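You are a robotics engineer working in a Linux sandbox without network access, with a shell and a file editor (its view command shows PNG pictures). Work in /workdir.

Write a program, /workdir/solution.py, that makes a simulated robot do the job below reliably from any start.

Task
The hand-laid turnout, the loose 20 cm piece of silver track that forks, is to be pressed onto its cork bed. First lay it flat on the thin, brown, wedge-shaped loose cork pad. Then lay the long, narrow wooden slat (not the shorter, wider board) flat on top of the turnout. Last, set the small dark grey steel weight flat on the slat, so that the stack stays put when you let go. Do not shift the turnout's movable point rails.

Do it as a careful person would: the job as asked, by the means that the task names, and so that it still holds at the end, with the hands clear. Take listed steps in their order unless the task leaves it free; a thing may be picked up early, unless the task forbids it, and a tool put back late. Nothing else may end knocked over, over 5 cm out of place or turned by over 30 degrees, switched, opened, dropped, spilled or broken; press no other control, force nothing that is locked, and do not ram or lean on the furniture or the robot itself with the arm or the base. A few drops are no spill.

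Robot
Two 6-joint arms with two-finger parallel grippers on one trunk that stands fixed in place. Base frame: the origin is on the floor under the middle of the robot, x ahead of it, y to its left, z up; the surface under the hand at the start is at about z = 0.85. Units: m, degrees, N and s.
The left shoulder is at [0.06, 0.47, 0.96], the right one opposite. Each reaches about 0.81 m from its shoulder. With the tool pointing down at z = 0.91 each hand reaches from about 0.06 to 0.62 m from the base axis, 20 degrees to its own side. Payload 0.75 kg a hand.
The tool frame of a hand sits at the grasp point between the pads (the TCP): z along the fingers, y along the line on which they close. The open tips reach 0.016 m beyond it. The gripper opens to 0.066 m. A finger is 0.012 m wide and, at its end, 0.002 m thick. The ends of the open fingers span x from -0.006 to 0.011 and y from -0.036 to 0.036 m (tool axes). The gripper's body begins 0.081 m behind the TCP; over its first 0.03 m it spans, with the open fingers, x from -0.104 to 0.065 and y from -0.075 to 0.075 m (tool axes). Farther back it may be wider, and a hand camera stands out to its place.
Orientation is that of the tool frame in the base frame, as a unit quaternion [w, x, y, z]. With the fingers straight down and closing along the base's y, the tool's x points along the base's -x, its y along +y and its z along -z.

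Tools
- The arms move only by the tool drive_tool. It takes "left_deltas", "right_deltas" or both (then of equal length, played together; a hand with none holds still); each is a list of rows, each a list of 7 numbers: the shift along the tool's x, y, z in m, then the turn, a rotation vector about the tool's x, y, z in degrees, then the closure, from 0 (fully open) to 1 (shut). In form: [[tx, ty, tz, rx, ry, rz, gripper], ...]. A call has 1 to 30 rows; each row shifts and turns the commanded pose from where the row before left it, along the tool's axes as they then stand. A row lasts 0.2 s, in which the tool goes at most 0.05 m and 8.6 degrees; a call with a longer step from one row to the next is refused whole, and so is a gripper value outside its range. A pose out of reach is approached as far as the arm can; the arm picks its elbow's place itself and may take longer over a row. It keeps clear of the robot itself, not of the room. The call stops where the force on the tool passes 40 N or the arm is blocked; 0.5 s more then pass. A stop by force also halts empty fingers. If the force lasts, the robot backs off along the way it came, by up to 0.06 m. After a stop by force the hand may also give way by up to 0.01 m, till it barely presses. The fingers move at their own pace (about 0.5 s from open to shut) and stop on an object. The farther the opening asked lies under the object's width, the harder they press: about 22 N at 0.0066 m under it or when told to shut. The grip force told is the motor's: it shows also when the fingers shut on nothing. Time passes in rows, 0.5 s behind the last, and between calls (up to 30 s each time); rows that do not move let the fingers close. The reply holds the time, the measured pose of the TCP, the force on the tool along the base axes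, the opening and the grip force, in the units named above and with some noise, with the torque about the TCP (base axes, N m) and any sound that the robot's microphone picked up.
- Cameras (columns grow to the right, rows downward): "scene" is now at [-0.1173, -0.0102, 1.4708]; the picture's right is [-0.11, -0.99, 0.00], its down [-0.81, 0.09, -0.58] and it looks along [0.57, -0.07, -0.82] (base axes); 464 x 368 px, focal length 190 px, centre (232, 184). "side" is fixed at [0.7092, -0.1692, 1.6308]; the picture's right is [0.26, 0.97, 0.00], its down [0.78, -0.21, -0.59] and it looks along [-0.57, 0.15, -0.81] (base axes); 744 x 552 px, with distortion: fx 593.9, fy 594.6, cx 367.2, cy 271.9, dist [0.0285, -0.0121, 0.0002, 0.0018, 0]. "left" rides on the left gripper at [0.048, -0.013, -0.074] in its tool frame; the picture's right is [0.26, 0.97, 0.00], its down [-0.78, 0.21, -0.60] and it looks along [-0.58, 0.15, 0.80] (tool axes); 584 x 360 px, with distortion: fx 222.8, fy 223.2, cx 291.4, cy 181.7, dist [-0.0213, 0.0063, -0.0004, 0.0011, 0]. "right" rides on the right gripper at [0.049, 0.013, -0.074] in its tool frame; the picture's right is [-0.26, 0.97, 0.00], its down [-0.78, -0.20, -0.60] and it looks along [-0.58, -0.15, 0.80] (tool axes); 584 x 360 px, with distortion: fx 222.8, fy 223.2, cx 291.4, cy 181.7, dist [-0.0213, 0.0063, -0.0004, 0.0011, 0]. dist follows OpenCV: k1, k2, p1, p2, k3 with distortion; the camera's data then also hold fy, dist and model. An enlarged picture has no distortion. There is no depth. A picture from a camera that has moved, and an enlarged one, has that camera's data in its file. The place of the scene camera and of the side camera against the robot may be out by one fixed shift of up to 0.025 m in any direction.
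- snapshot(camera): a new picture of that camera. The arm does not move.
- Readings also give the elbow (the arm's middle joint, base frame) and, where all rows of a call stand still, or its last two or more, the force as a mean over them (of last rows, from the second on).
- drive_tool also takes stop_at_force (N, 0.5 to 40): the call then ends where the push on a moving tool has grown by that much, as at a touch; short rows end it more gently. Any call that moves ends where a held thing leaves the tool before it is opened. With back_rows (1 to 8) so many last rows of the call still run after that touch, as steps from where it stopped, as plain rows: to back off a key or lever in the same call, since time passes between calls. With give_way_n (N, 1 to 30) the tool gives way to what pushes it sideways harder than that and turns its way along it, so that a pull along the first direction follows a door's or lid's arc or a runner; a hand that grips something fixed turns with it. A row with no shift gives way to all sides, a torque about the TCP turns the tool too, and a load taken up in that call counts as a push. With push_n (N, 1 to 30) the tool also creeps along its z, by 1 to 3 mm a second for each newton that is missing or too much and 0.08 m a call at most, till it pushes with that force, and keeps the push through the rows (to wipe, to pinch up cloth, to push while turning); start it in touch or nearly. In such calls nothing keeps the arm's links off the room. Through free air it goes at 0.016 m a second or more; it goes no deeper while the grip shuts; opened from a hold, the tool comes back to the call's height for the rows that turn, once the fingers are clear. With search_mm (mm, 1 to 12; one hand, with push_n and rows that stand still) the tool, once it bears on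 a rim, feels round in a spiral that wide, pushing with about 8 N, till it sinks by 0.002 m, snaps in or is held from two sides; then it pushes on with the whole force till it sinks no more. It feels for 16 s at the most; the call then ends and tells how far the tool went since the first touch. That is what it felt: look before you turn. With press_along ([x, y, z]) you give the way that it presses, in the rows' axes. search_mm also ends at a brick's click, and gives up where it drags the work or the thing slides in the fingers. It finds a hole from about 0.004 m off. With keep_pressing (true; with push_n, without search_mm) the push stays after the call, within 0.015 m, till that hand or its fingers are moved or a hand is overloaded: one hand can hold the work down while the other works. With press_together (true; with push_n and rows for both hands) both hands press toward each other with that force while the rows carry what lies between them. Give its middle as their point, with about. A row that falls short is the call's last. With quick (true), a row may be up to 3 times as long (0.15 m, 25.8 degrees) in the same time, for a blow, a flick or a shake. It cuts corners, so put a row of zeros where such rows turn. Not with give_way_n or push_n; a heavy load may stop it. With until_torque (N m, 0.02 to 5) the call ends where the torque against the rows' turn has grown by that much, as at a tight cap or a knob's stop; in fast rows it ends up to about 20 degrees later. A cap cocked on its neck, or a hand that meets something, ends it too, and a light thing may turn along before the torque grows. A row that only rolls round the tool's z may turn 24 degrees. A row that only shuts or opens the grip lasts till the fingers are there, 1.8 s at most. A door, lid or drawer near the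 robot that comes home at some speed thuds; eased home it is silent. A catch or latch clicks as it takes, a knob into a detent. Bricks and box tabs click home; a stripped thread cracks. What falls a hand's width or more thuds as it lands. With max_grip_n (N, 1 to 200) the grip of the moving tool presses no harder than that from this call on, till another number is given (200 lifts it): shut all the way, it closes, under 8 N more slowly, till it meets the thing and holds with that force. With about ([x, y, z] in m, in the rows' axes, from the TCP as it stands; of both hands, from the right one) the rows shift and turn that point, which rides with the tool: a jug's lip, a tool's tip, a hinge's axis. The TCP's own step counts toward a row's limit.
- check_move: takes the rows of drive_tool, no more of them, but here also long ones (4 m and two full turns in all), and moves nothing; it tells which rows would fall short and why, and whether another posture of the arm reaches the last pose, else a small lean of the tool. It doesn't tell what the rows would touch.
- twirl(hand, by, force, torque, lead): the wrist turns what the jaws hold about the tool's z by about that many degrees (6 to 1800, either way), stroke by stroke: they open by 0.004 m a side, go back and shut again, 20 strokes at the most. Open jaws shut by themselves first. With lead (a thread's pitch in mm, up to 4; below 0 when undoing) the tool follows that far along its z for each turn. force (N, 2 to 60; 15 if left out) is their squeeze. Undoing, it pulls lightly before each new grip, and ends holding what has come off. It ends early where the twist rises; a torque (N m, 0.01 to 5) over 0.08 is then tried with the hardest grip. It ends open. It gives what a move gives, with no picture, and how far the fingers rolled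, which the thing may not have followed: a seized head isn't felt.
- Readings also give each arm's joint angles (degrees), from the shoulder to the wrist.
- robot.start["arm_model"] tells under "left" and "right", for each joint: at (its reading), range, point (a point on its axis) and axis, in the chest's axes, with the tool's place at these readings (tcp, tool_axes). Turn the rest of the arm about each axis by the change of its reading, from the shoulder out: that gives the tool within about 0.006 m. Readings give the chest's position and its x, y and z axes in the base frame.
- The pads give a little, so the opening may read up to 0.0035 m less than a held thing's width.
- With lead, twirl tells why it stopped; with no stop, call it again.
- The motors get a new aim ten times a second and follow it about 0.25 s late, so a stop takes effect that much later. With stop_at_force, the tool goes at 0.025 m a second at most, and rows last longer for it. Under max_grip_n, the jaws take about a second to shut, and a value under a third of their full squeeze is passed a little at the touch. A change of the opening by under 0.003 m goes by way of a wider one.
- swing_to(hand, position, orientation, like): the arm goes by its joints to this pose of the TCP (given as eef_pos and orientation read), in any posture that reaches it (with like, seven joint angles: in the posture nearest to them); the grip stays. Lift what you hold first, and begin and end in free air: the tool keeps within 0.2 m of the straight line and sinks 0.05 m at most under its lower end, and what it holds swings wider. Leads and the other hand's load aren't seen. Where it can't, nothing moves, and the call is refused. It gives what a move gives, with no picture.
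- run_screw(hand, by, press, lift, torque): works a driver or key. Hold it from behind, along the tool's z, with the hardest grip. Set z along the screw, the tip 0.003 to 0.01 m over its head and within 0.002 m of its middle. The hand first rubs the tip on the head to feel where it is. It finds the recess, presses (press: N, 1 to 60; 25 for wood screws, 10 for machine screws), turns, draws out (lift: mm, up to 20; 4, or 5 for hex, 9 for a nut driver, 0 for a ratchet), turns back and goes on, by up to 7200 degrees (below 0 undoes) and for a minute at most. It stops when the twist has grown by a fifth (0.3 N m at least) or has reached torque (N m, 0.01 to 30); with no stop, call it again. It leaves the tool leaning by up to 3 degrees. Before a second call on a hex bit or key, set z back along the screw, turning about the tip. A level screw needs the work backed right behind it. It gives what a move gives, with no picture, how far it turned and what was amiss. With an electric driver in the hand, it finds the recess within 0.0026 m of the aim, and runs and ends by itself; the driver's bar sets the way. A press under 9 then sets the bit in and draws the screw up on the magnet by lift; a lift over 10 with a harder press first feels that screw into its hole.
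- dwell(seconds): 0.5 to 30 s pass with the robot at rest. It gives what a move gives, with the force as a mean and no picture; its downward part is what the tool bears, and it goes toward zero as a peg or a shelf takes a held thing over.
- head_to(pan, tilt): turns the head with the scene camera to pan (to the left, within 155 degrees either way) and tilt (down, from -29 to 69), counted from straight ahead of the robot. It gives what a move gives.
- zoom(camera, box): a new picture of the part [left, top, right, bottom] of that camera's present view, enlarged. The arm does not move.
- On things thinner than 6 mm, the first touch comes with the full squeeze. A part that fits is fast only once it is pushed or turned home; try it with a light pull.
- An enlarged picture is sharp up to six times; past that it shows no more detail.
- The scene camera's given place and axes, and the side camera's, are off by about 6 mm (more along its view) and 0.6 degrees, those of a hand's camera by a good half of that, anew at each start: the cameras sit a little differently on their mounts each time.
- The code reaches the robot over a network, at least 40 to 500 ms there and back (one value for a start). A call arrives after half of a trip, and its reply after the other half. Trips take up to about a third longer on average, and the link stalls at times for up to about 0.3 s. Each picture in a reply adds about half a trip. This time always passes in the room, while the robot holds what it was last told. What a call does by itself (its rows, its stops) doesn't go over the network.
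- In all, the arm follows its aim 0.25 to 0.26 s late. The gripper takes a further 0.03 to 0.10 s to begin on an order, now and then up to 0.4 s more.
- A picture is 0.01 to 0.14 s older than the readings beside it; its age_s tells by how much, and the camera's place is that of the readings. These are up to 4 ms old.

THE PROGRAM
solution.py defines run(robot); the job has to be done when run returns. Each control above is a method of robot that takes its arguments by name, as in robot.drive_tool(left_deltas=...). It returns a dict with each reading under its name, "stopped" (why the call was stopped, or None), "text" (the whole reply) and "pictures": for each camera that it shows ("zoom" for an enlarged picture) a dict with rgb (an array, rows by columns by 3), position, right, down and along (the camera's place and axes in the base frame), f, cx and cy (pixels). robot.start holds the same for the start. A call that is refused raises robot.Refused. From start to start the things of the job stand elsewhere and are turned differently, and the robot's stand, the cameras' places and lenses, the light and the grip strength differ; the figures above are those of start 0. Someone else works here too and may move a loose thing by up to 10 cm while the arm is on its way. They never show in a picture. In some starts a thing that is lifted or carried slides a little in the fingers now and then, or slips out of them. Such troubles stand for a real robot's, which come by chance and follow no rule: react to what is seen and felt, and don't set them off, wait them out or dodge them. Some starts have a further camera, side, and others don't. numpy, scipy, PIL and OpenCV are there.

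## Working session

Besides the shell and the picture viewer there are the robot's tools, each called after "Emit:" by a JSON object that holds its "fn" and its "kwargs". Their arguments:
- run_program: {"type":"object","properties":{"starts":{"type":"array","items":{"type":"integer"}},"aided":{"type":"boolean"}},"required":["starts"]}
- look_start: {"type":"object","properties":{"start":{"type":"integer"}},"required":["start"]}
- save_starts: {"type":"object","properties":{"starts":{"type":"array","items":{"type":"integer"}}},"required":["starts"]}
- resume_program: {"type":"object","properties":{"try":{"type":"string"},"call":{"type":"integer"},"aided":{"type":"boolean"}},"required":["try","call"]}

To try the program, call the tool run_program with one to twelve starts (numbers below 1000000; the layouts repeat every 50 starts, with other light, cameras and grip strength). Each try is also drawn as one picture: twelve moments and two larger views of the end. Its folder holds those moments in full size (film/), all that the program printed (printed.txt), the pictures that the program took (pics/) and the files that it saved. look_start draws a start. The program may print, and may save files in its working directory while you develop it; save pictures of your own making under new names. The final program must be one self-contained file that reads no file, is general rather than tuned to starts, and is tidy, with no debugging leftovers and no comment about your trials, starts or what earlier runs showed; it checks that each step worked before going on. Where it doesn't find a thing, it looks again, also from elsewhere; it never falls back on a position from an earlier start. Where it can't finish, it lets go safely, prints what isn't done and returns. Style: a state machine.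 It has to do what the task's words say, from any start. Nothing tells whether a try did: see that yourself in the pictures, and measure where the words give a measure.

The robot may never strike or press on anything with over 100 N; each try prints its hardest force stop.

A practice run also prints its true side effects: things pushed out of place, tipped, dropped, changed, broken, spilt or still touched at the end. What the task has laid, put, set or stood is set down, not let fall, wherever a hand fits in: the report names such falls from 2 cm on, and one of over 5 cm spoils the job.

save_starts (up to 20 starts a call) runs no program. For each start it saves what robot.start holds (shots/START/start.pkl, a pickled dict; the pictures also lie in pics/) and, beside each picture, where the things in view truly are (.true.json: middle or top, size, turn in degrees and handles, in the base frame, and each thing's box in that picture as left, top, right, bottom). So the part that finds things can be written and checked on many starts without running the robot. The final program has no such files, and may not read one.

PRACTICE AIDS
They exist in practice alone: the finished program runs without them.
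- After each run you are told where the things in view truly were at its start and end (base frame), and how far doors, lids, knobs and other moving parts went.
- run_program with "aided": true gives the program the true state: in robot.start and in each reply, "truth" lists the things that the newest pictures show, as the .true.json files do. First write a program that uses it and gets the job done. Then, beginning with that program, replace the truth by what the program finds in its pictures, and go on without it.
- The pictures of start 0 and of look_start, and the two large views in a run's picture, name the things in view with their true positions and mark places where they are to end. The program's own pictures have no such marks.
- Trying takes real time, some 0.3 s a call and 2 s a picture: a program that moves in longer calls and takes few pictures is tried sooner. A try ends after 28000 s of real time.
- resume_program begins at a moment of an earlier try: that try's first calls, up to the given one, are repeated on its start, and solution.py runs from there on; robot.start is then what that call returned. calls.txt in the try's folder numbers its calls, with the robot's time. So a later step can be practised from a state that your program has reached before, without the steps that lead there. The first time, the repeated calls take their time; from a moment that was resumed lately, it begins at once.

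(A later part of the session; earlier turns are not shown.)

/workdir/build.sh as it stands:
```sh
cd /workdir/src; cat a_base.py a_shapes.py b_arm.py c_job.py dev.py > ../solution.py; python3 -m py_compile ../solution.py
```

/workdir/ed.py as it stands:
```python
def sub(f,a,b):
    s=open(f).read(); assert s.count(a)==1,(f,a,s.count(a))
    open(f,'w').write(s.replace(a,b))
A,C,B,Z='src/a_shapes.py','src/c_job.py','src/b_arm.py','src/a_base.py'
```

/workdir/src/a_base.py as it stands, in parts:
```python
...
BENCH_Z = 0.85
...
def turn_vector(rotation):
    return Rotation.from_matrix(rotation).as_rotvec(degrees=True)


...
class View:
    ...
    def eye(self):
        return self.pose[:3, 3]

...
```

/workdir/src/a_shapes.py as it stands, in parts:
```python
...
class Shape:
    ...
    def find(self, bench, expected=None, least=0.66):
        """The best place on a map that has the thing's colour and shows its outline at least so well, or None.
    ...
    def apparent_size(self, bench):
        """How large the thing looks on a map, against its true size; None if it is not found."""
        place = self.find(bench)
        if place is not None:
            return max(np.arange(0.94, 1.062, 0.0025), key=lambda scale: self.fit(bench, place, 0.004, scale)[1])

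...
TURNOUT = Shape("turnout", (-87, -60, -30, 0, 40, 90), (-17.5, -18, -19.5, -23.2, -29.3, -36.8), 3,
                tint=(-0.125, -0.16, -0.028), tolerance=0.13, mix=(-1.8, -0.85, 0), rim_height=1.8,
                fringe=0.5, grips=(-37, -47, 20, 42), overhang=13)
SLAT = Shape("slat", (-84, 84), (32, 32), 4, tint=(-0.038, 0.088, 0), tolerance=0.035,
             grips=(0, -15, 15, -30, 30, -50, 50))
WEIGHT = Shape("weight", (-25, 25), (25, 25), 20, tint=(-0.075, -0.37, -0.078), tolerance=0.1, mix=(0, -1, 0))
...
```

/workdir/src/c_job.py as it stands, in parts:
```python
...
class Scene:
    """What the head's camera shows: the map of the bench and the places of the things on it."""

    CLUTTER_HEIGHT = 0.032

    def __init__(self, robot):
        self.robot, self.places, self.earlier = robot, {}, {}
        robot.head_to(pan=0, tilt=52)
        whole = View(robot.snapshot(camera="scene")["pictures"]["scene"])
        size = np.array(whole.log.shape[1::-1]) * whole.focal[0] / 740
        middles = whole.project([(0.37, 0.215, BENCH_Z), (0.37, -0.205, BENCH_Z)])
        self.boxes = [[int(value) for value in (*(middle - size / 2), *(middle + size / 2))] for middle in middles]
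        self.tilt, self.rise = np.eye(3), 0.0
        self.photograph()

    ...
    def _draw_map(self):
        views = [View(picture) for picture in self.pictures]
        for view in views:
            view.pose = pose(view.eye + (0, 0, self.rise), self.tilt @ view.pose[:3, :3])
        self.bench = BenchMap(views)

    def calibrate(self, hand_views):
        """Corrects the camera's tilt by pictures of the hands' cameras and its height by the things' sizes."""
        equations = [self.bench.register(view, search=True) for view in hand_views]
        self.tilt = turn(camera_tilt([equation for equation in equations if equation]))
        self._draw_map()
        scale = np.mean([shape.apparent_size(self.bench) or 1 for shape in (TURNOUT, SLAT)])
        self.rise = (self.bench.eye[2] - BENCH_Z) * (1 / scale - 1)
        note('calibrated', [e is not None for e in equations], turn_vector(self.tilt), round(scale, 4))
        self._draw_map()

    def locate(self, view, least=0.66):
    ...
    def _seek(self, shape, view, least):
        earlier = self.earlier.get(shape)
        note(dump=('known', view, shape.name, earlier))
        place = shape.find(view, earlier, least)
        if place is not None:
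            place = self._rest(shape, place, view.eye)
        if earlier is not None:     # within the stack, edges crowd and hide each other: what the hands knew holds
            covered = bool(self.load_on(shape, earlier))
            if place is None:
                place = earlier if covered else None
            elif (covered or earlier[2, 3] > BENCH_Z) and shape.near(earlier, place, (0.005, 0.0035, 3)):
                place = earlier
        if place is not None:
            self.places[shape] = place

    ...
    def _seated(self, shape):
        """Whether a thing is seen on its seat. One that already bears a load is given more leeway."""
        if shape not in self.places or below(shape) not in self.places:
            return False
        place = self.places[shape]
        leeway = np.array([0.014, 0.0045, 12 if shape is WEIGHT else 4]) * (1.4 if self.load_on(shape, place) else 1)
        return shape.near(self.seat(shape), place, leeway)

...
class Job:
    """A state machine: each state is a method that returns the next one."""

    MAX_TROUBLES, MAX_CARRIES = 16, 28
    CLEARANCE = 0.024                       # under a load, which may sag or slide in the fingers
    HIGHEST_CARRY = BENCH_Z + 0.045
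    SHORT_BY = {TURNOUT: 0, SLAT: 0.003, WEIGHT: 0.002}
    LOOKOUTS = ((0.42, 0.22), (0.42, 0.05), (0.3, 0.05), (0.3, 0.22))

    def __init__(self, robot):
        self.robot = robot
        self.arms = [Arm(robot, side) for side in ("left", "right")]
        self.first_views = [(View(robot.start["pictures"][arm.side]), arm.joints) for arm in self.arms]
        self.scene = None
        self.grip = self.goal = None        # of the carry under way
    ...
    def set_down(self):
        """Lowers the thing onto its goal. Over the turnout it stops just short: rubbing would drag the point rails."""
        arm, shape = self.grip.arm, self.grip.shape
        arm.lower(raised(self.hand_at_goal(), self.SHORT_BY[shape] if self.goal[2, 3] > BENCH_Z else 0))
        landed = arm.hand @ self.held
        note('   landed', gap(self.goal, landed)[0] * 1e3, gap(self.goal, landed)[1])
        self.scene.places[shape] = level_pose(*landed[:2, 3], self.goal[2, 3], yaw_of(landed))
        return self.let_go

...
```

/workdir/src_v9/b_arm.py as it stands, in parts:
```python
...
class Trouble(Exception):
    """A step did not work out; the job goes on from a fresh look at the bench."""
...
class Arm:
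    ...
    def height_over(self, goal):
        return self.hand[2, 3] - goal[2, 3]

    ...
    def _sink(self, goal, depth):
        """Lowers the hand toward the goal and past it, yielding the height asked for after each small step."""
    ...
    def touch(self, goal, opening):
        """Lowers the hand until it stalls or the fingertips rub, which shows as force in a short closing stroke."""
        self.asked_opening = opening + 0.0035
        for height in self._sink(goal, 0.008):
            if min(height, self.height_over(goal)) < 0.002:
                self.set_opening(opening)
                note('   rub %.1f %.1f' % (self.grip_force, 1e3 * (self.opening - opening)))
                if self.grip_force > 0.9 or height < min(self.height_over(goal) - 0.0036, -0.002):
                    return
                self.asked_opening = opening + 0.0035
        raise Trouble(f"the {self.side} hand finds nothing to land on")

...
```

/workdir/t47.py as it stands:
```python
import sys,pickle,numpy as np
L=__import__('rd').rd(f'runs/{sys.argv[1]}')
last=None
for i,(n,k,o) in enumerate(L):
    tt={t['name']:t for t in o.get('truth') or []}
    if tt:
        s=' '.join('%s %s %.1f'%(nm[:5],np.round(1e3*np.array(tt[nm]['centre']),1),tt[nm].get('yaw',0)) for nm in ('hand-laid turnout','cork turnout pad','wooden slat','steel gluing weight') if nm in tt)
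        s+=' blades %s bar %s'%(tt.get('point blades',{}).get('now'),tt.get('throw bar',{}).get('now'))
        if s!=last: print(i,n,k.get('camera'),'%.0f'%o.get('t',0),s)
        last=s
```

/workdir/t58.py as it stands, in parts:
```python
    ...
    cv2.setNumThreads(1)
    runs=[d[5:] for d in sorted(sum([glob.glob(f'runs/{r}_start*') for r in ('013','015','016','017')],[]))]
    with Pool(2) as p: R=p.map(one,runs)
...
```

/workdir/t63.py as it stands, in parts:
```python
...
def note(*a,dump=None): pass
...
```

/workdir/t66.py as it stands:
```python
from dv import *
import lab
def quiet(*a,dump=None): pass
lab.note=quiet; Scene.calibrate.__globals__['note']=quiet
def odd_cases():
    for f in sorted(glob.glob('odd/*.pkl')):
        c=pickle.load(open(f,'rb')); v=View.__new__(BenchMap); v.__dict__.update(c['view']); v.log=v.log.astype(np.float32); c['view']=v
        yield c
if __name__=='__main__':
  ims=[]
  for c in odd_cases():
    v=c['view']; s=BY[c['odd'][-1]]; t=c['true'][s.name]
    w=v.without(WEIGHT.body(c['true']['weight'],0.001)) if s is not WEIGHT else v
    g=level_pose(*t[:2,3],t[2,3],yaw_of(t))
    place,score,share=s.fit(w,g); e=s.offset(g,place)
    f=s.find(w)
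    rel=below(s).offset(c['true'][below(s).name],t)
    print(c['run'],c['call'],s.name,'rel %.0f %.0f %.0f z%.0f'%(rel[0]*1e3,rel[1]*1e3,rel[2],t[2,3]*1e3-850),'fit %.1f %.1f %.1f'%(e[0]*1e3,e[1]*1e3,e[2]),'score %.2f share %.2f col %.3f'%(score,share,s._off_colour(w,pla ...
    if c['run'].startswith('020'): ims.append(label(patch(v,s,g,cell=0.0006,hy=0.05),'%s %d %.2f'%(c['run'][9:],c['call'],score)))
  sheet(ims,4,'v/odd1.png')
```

```bash
cd /workdir; python3 t47.py 022_start53 2>/dev/null | awk '$1>=394 && $1<=436' | cut -c1-130 | tail -3; python3 - <<'E'
from ed import *
sub(C,"SHORT_BY = {TURNOUT: 0, SLAT: 0.003, WEIGHT: 0.002}","SHORT_BY = {TURNOUT: 0.0012, SLAT: 0.003, WEIGHT: 0.002}")
sub(C,'''Over the turnout it stops just short: rubbing would drag the point rails."""''','''On the stack it stops just short: rubbing would drag what lies there."""''')
sub(A,"rim_height=1.8","rim_height=0.2")
sub(C,'''    CLUTTER_HEIGHT = 0.032
''','''    CLUTTER_HEIGHT = 0.032
    # How far a thing may lie from its seat: lengthwise, sideways and turned.
    LEEWAY = {TURNOUT: (0.016, 0.0065, 5), SLAT: (0.014, 0.0045, 4), WEIGHT: (0.014, 0.0045, 12)}
''')
sub(C,"np.array([0.014, 0.0045, 12 if shape is WEIGHT else 4]) *","np.array(self.LEEWAY[shape]) *")
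sub(C,"place = shape.find(view, earlier, least)","place = shape.find(view, earlier, min(least, 0.54) if shape is WEIGHT else least)   # it may lie on its side")
sub(B,'''        for height in self._sink(goal, 0.008):
''','''        for height in self._sink(goal, 0.008):
            if self.height_over(goal) > height + 0.008:
                raise Trouble(f"the {self.side} fingers have come down on something")
''')
E
python3 t66.py | awk '{print $1,$2,$3,$9,$10,$11,$12,$14,$19,$20,$21,$22,$23}' | grep turnout | head -30; cat t58.py | sed "s/('013','015','016','017')/('018','020')/" > t58b.py; python3 t58b.py | tail -18
```

```text
430 drive_tool None 697 hand- [ 316. -117.  854.] -10.0 cork  [ 300. -116.  851.] 73.0 woode [ 313. -119.  863.] 76.0 steel [ 375.
431 drive_tool None 698 hand- [ 316. -117.  854.] -10.0 cork  [ 300. -116.  851.] 73.0 woode [ 313. -119.  862.] 76.0 steel [ 375.
432 drive_tool None 700 hand- [ 316. -117.  854.] -10.0 cork  [ 300. -116.  851.] 73.0 woode [ 313. -119.  858.] 77.0 steel [ 375.
019_start58 106 turnout fit -0.2 1.2 1.0 0.70 FOUND [0.5 2.3 0.8] 
019_start58 130 turnout fit -0.8 0.2 1.0 0.71 FOUND [-0.3 1.4 1.1] 
019_start58 154 turnout fit -0.1 1.4 0.7 0.74 FOUND [0.4 2.5 0.8] 
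019_start58 177 turnout fit 0.5 0.6 1.0 0.73 FOUND [1.1 1.7 1. ]
019_start58 196 turnout fit -0.2 0.7 0.6 0.83 FOUND [1. 2.6 0.6] 
019_start58 458 turnout fit -0.8 0.7 1.1 0.82 FOUND [-0. 2.9 1.2] 
019_start58 66 turnout fit 0.1 1.2 1.0 0.77 FOUND [1.1 2.3 1. ]
019_start58 731 turnout fit 0.2 -0.3 -0.0 0.84 FOUND [1.3 1.7 0. ]
019_start58 747 turnout fit 0.1 0.5 -0.1 0.82 FOUND [ 1.5 2.5 -0.1]
019_start58 83 turnout fit 0.0 0.9 0.7 0.73 FOUND [0.7 2. 0.8] 
019_start64 33 turnout fit -1.0 -0.2 0.1 0.80 FOUND [-1.5 -2.1 0. ]
019_start64 411 turnout fit -0.2 -1.1 -0.4 0.78 FOUND [-0.2 -0.7 -0.4] 
020_start53 318 turnout fit -0.4 0.2 0.4 0.82 FOUND [ 0. -1.6 0.4]
020_start53 37 turnout fit 0.6 0.1 -0.3 0.78 FOUND [ 0.5 -1. -0.2]
020_start58 104 turnout fit -0.6 1.4 0.2 0.77 FOUND [-0.3 2.8 0.2] 
020_start58 165 turnout fit 0.0 -0.9 -0.1 0.76 FOUND [ 1.3 2.2 -0.
020_start61 126 turnout fit 0.9 -0.1 0.3 0.84 FOUND [ 2.9 -0.8 0.2]
020_start61 35 turnout fit 0.2 -1.0 0.1 0.72 FOUND [ 2.1 -1.6 0.
020_start61 61 turnout fit -0.4 -1.0 0.6 0.79 FOUND [ 0.7 -1.4 0.7]
020_start71 41 turnout fit -0.8 -2.1 -1.4 0.54 none    
020_start71 63 turnout fit -0.8 -2.1 -1.5 0.54 none    
020_start71 85 turnout fit -0.8 -2.1 -1.5 0.54 none    
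018_start102 1.0100 1.0112 0.9967 1.1228
018_start51 1.0087 1.0100 1.0032 1.2602
018_start54 1.0212 1.0225 1.0032 1.1313
018_start56 0.9825 0.9837 1.0000 1.1968
018_start57 1.0075 1.0087 0.9993 0.9489
018_start60 0.9975 0.9987 1.0023 1.2785
018_start62 1.0187 1.0200 0.9999 1.1454
018_start65 1.0287 1.0300 1.0001 1.0993
018_start67 1.0250 1.0262 1.0020 0.8536
018_start70 1.0125 1.0137 0.9973 1.2527
018_start74 1.0350 1.0362 0.9920 1.6515
018_start77 1.0075 1.0087 0.9993 1.4717
020_start53 1.0525 1.0537 1.0019 0.7821
020_start58 1.0225 1.0237 0.9997 1.0349
020_start61 1.0200 1.0212 0.9990 1.1062
020_start71 1.0212 1.0225 1.0030 0.9330
new-old 0.0012656249999982785 2.3175620272130226e-05 true scale 0.9999300678729782 0.0028277762291547205
```

```bash
cd /workdir; python3 - <<'E'
from ed import *
sub(C,'''        scale = np.mean([shape.apparent_size(self.bench) or 1 for shape in (TURNOUT, SLAT)])
        self.rise = (self.bench.eye[2] - BENCH_Z) * (1 / scale - 1)
        note('calibrated', [e is not None for e in equations], turn_vector(self.tilt), round(scale, 4))
        self._draw_map()
''','''        for _ in range(2):
            scale = np.mean([shape.apparent_size(self.bench) or 1 for shape in (TURNOUT, SLAT)])
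            self.rise += (self.bench.eye[2] - BENCH_Z) * (1 / scale - 1)
            note('calibrated', [e is not None for e in equations], turn_vector(self.tilt), round(scale, 4))
            self._draw_map()
''')
E
cat > t70.py <<'E'
import re,glob,sys,numpy as np
rows=[]
for f in sorted(sum([glob.glob(f'runs/{r}_*/trace.txt') for r in sys.argv[1:]],[])):
    pad=None; plan=None; landed=None
    for l in open(f):
        m=re.search(r'find (.*?) \(array\(\[(.*?)\]\), (?:np.float64\()?(-?[\d.]+)',l)
        if m:
            x,y,z=map(float,m[2].split(',')); p=complex(x,y); h=np.exp(1j*np.radians(float(m[3])))
            if m[1]=='cork pad' and landed is None: pad=(p,h)
            if m[1]=='turnout' and landed is not None:
                sight=(p+117+10j)/620
                if z<851: p-=3*sight
                e=(p-pad[0]-landed)/pad[1]; rows.append(((sight/pad[1]).imag,e.imag,e.real)); landed=None
        if 'PLAN' in l: plan=l; landed=None
        m=re.search(r'landed \[(.*?)\]',l)
        if m and 'turnout' in plan and 'seat' in plan: v=list(map(float,m[1].split())); landed=complex(v[0],v[1])
a=np.array(rows); a=a[np.abs(a[:,1])<8]; c=np.polyfit(a[:,0],a[:,1],1); print(len(a),c,(a[:,1]-np.polyval(c,a[:,0])).std(),'along',a[:,2].mean(),a[:,2].std(),np.abs(a[:,2]).max())
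print(np.round(a[np.argsort(a[:,0])][:,:2],1).tolist())
E
python3 t70.py 015 016 017 018 020
```

```text
47 [-2.16625264 -0.06591977] 1.5314411309999216 along 3.1303152973865536 3.238163953942153 14.884384930522529
[[-0.8, 2.6], [-0.8, 2.4], [-0.8, -0.1], [-0.8, -0.6], [-0.8, 2.3], [-0.8, 2.2], [-0.7, 1.8], [-0.7, 2.3], [-0.7, 1.6], [-0.7, 5.2], [-0.7, 2.2], [-0.7, 0.3], [-0.7, 0.7], [-0.6, 2.2], [-0.6, 0.7], [-0.6, -0.2], [-0.3, 0.6], [-0.3, 0.6], [-0.3, 1.1], [-0.2, 0.3], [-0.2, -0.0], [-0.1, -0.4], [-0.1, -2.2], [0.0, -0.0], [0.1, -3.6], [0.2, 1.4], [0.4, -2.8], [0.4, 4.0], [0.4, -0.8], [0.4, -1.2], [0.5, -5.3], [0.6, 0.4], [0.6, -0.1], [0.6, -1.8], [0.6, -1.1], [0.6, -1.7], [0.7, -1.0], [0.7, -2.5], [0.7, -2.7], [0.7, -1.6], [0.7, -1.9], [0.8, -0.5], [0.8, -1.5], [0.8, -3.6], [0.8, -0.2], [0.8, -0.3], [0.8, -1.8]]
```

```bash
cd /workdir; for r in 015 016 018; do python3 sm.py $r | cut -c1-125; done; sh build.sh
```

```text
015_start1 calls 192 carries 6 T(-0 1.6 1 z854) S(-0 -3.1 2 z858) W(-11 -0.1 0 z870) padmove 3 blades 0.0/0.0 | 154 right arm
015_start4 calls 203 carries 6 T(3 0.2 0 z854) S(-2 -0.7 0 z858) W(-0 -1.4 0 z870) padmove 0 blades -0.0/0.0 |  | regfail 0 
015_start10 calls 244 carries 7 T(3 -0.5 1 z854) S(-3 1.4 2 z858) W(1 -0.8 0 z870) padmove 3 blades 0.0/0.0 | 26 left arm: st
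015_start16 calls 220 carries 7 T(2 0.5 0 z854) S(-2 0.5 -1 z858) W(0 0.0 0 z870) padmove 0 blades 0.0/0.0 | 47 the turnout i
015_start20 calls 207 carries 7 T(9 1.3 0 z854) S(-4 -0.9 1 z858) W(-3 -0.0 0 z870) padmove 2 blades 0.0/0.0 | 21 right arm: 
015_start21 calls 143 carries 5 T(2 0.7 0 z854) S(-2 -0.5 0 z858) W(0 -0.0 0 z870) padmove 1 blades 0.0/0.0 | 12 the turnout 
015_start23 calls 166 carries 5 T(0 3.0 1 z854) S(8 -2.5 0 z858) W(0 -0.0 -1 z870) padmove 0 blades 0.0/0.0 |  | regfail 0 
015_start24 calls 182 carries 6 T(14 2.1 0 z854) S(2 1.8 1 z858) W(-1 1.3 0 z870) padmove 1 blades 0.0/0.0 | 45 the slat is n
015_start26 calls 166 carries 5 T(4 0.8 0 z854) S(-1 -0.3 0 z858) W(3 0.9 0 z870) padmove 0 blades -0.0/0.0 |  | regfail 0 
015_start28 calls 147 carries 4 T(5 3.1 -1 z854) S(1 -1.5 2 z858) W(2 -1.6 0 z870) padmove 3 blades 0.0/0.0 |  | regfail 0 
016_start2 calls 177 carries 5 T(6 -0.3 0 z854) S(-2 0.5 -1 z858) W(-2 0.7 1 z870) padmove 1 blades 0.6/0.6 | 135 left arm: s
016_start6 calls 223 carries 8 T(4 0.5 0 z854) S(-2 0.1 0 z858) W(3 0.6 0 z870) padmove 0 blades 0.0/0.0 | 57 left arm: stopp
016_start14 calls 185 carries 6 T(4 2.4 0 z854) S(-3 -0.4 0 z858) W(2 1.2 0 z870) padmove 0 blades 0.0/0.0 | 12 the turnout i
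016_start15 calls 299 carries 10 T(5 -3.2 -4 z854) S(-1 1.7 0 z858) W(-1 -0.0 0 z870) padmove 7 blades 0.0/0.0 | 12 the turno
016_start17 calls 151 carries 5 T(4 -0.2 0 z854) S(-5 -1.0 0 z858) W(-1 0.4 0 z870) padmove 0 blades 0.0/0.0 | 54 left arm: s
016_start18 calls 167 carries 6 T(3 -0.0 -1 z854) S(-2 0.4 1 z858) W(-1 -0.8 0 z870) padmove 1 blades 0.0/0.0 | 12 the turnou
016_start19 calls 205 carries 7 T(3 2.1 0 z854) S(-2 -3.6 0 z858) W(-1 -0.7 0 z870) padmove 3 blades 0.0/0.0 | 47 the slat is
016_start22 calls 111 carries 4 T(4 1.4 -2 z854) S(3 -1.0 0 z858) W(0 0.0 0 z870) padmove 4 blades 0.0/0.0 | 12 the turnout i
016_start25 calls 154 carries 4 T(2 -0.4 0 z854) S(-2 -2.2 0 z858) W(-1 -0.7 0 z870) padmove 1 blades 0.0/0.0 |  | regfail 0 
016_start27 calls 204 carries 6 T(-4 -0.4 0 z854) S(0 -1.2 1 z858) W(-2 -0.2 0 z870) padmove 5 blades 0.0/0.0 |  | regfail 0 
016_start29 calls 165 carries 5 T(4 0.6 0 z854) S(-2 1.4 0 z858) W(1 0.2 0 z870) padmove 1 blades 0.0/0.0 | 61 left arm: stop
018_start51 calls 244 carries 8 T(1 0.6 -3 z854) S(-4 -1.2 0 z858) W(3 0.3 0 z870) padmove 0 blades 0.0/0.0 | 12 the turnout 
018_start54 calls 288 carries 10 T(4 1.5 -1 z854) S(-4 1.5 0 z858) W(-1 -0.7 -1 z870) padmove 2 blades 0.0/0.0 | 12 the turno
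018_start56 calls 216 carries 7 T(2 0.7 0 z854) S(0 0.8 0 z858) W(-1 -2.8 -2 z870) padmove 1 blades 0.0/0.0 | 89 right arm: s
018_start57 calls 181 carries 6 T(5 0.5 0 z854) S(-4 -0.3 0 z858) W(1 0.0 1 z870) padmove 0 blades 0.0/0.0 | 48 the slat is n
018_start60 calls 202 carries 6 T(2 0.3 0 z854) S(-3 -2.8 0 z858) W(2 0.4 0 z870) padmove 1 blades 0.0/0.0 |  | regfail 0 
018_start62 calls 171 carries 5 T(2 0.2 0 z854) S(-3 2.6 -1 z858) W(0 -1.0 0 z870) padmove 0 blades 0.0/0.0 |  | regfail 0 
018_start65 calls 167 carries 5 T(3 -1.2 0 z854) S(-3 0.0 -1 z858) W(1 -0.1 1 z870) padmove 0 blades 0.0/0.0 |  | regfail 0 
018_start67 calls 138 carries 4 T(4 -1.1 -1 z854) S(-4 -2.7 0 z858) W(1 -0.3 0 z870) padmove 1 blades 0.0/0.0 |  | regfail 0 
018_start70 calls 172 carries 6 T(0 -1.7 -1 z854) S(-4 -1.0 0 z858) W(-2 0.6 0 z870) padmove 0 blades 0.0/0.0 | 12 the turnou
018_start74 calls 176 carries 5 T(2 -0.9 0 z854) S(-4 -2.1 0 z858) W(0 0.0 0 z870) padmove 1 blades 0.1/0.1 |  | regfail 0 
018_start77 calls 175 carries 5 T(5 -0.5 -1 z854) S(0 2.8 0 z858) W(1 0.1 0 z870) padmove 0 blades 0.0/0.0 |  | regfail 0 
018_start102 calls 194 carries 6 T(9 0.2 0 z854) S(-1 -2.3 0 z858) W(1 0.1 0 z870) padmove 0 blades 0.0/0.0 | 156 the weight 
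```

```bash
cd /workdir; sed -i 's/TURNOUT: (0.016, 0.0065, 5)/TURNOUT: (0.019, 0.0065, 5)/' src/c_job.py; sh build.sh; python3 t63.py src 2 | tail -3; rm -rf src_v9; cp -r src src_v9; rm -rf runs/021_*
```

```text
('turnout', 'over stack') 0.095
('weight', 'free') 0.388
('weight', 'over stack') 0.077
```

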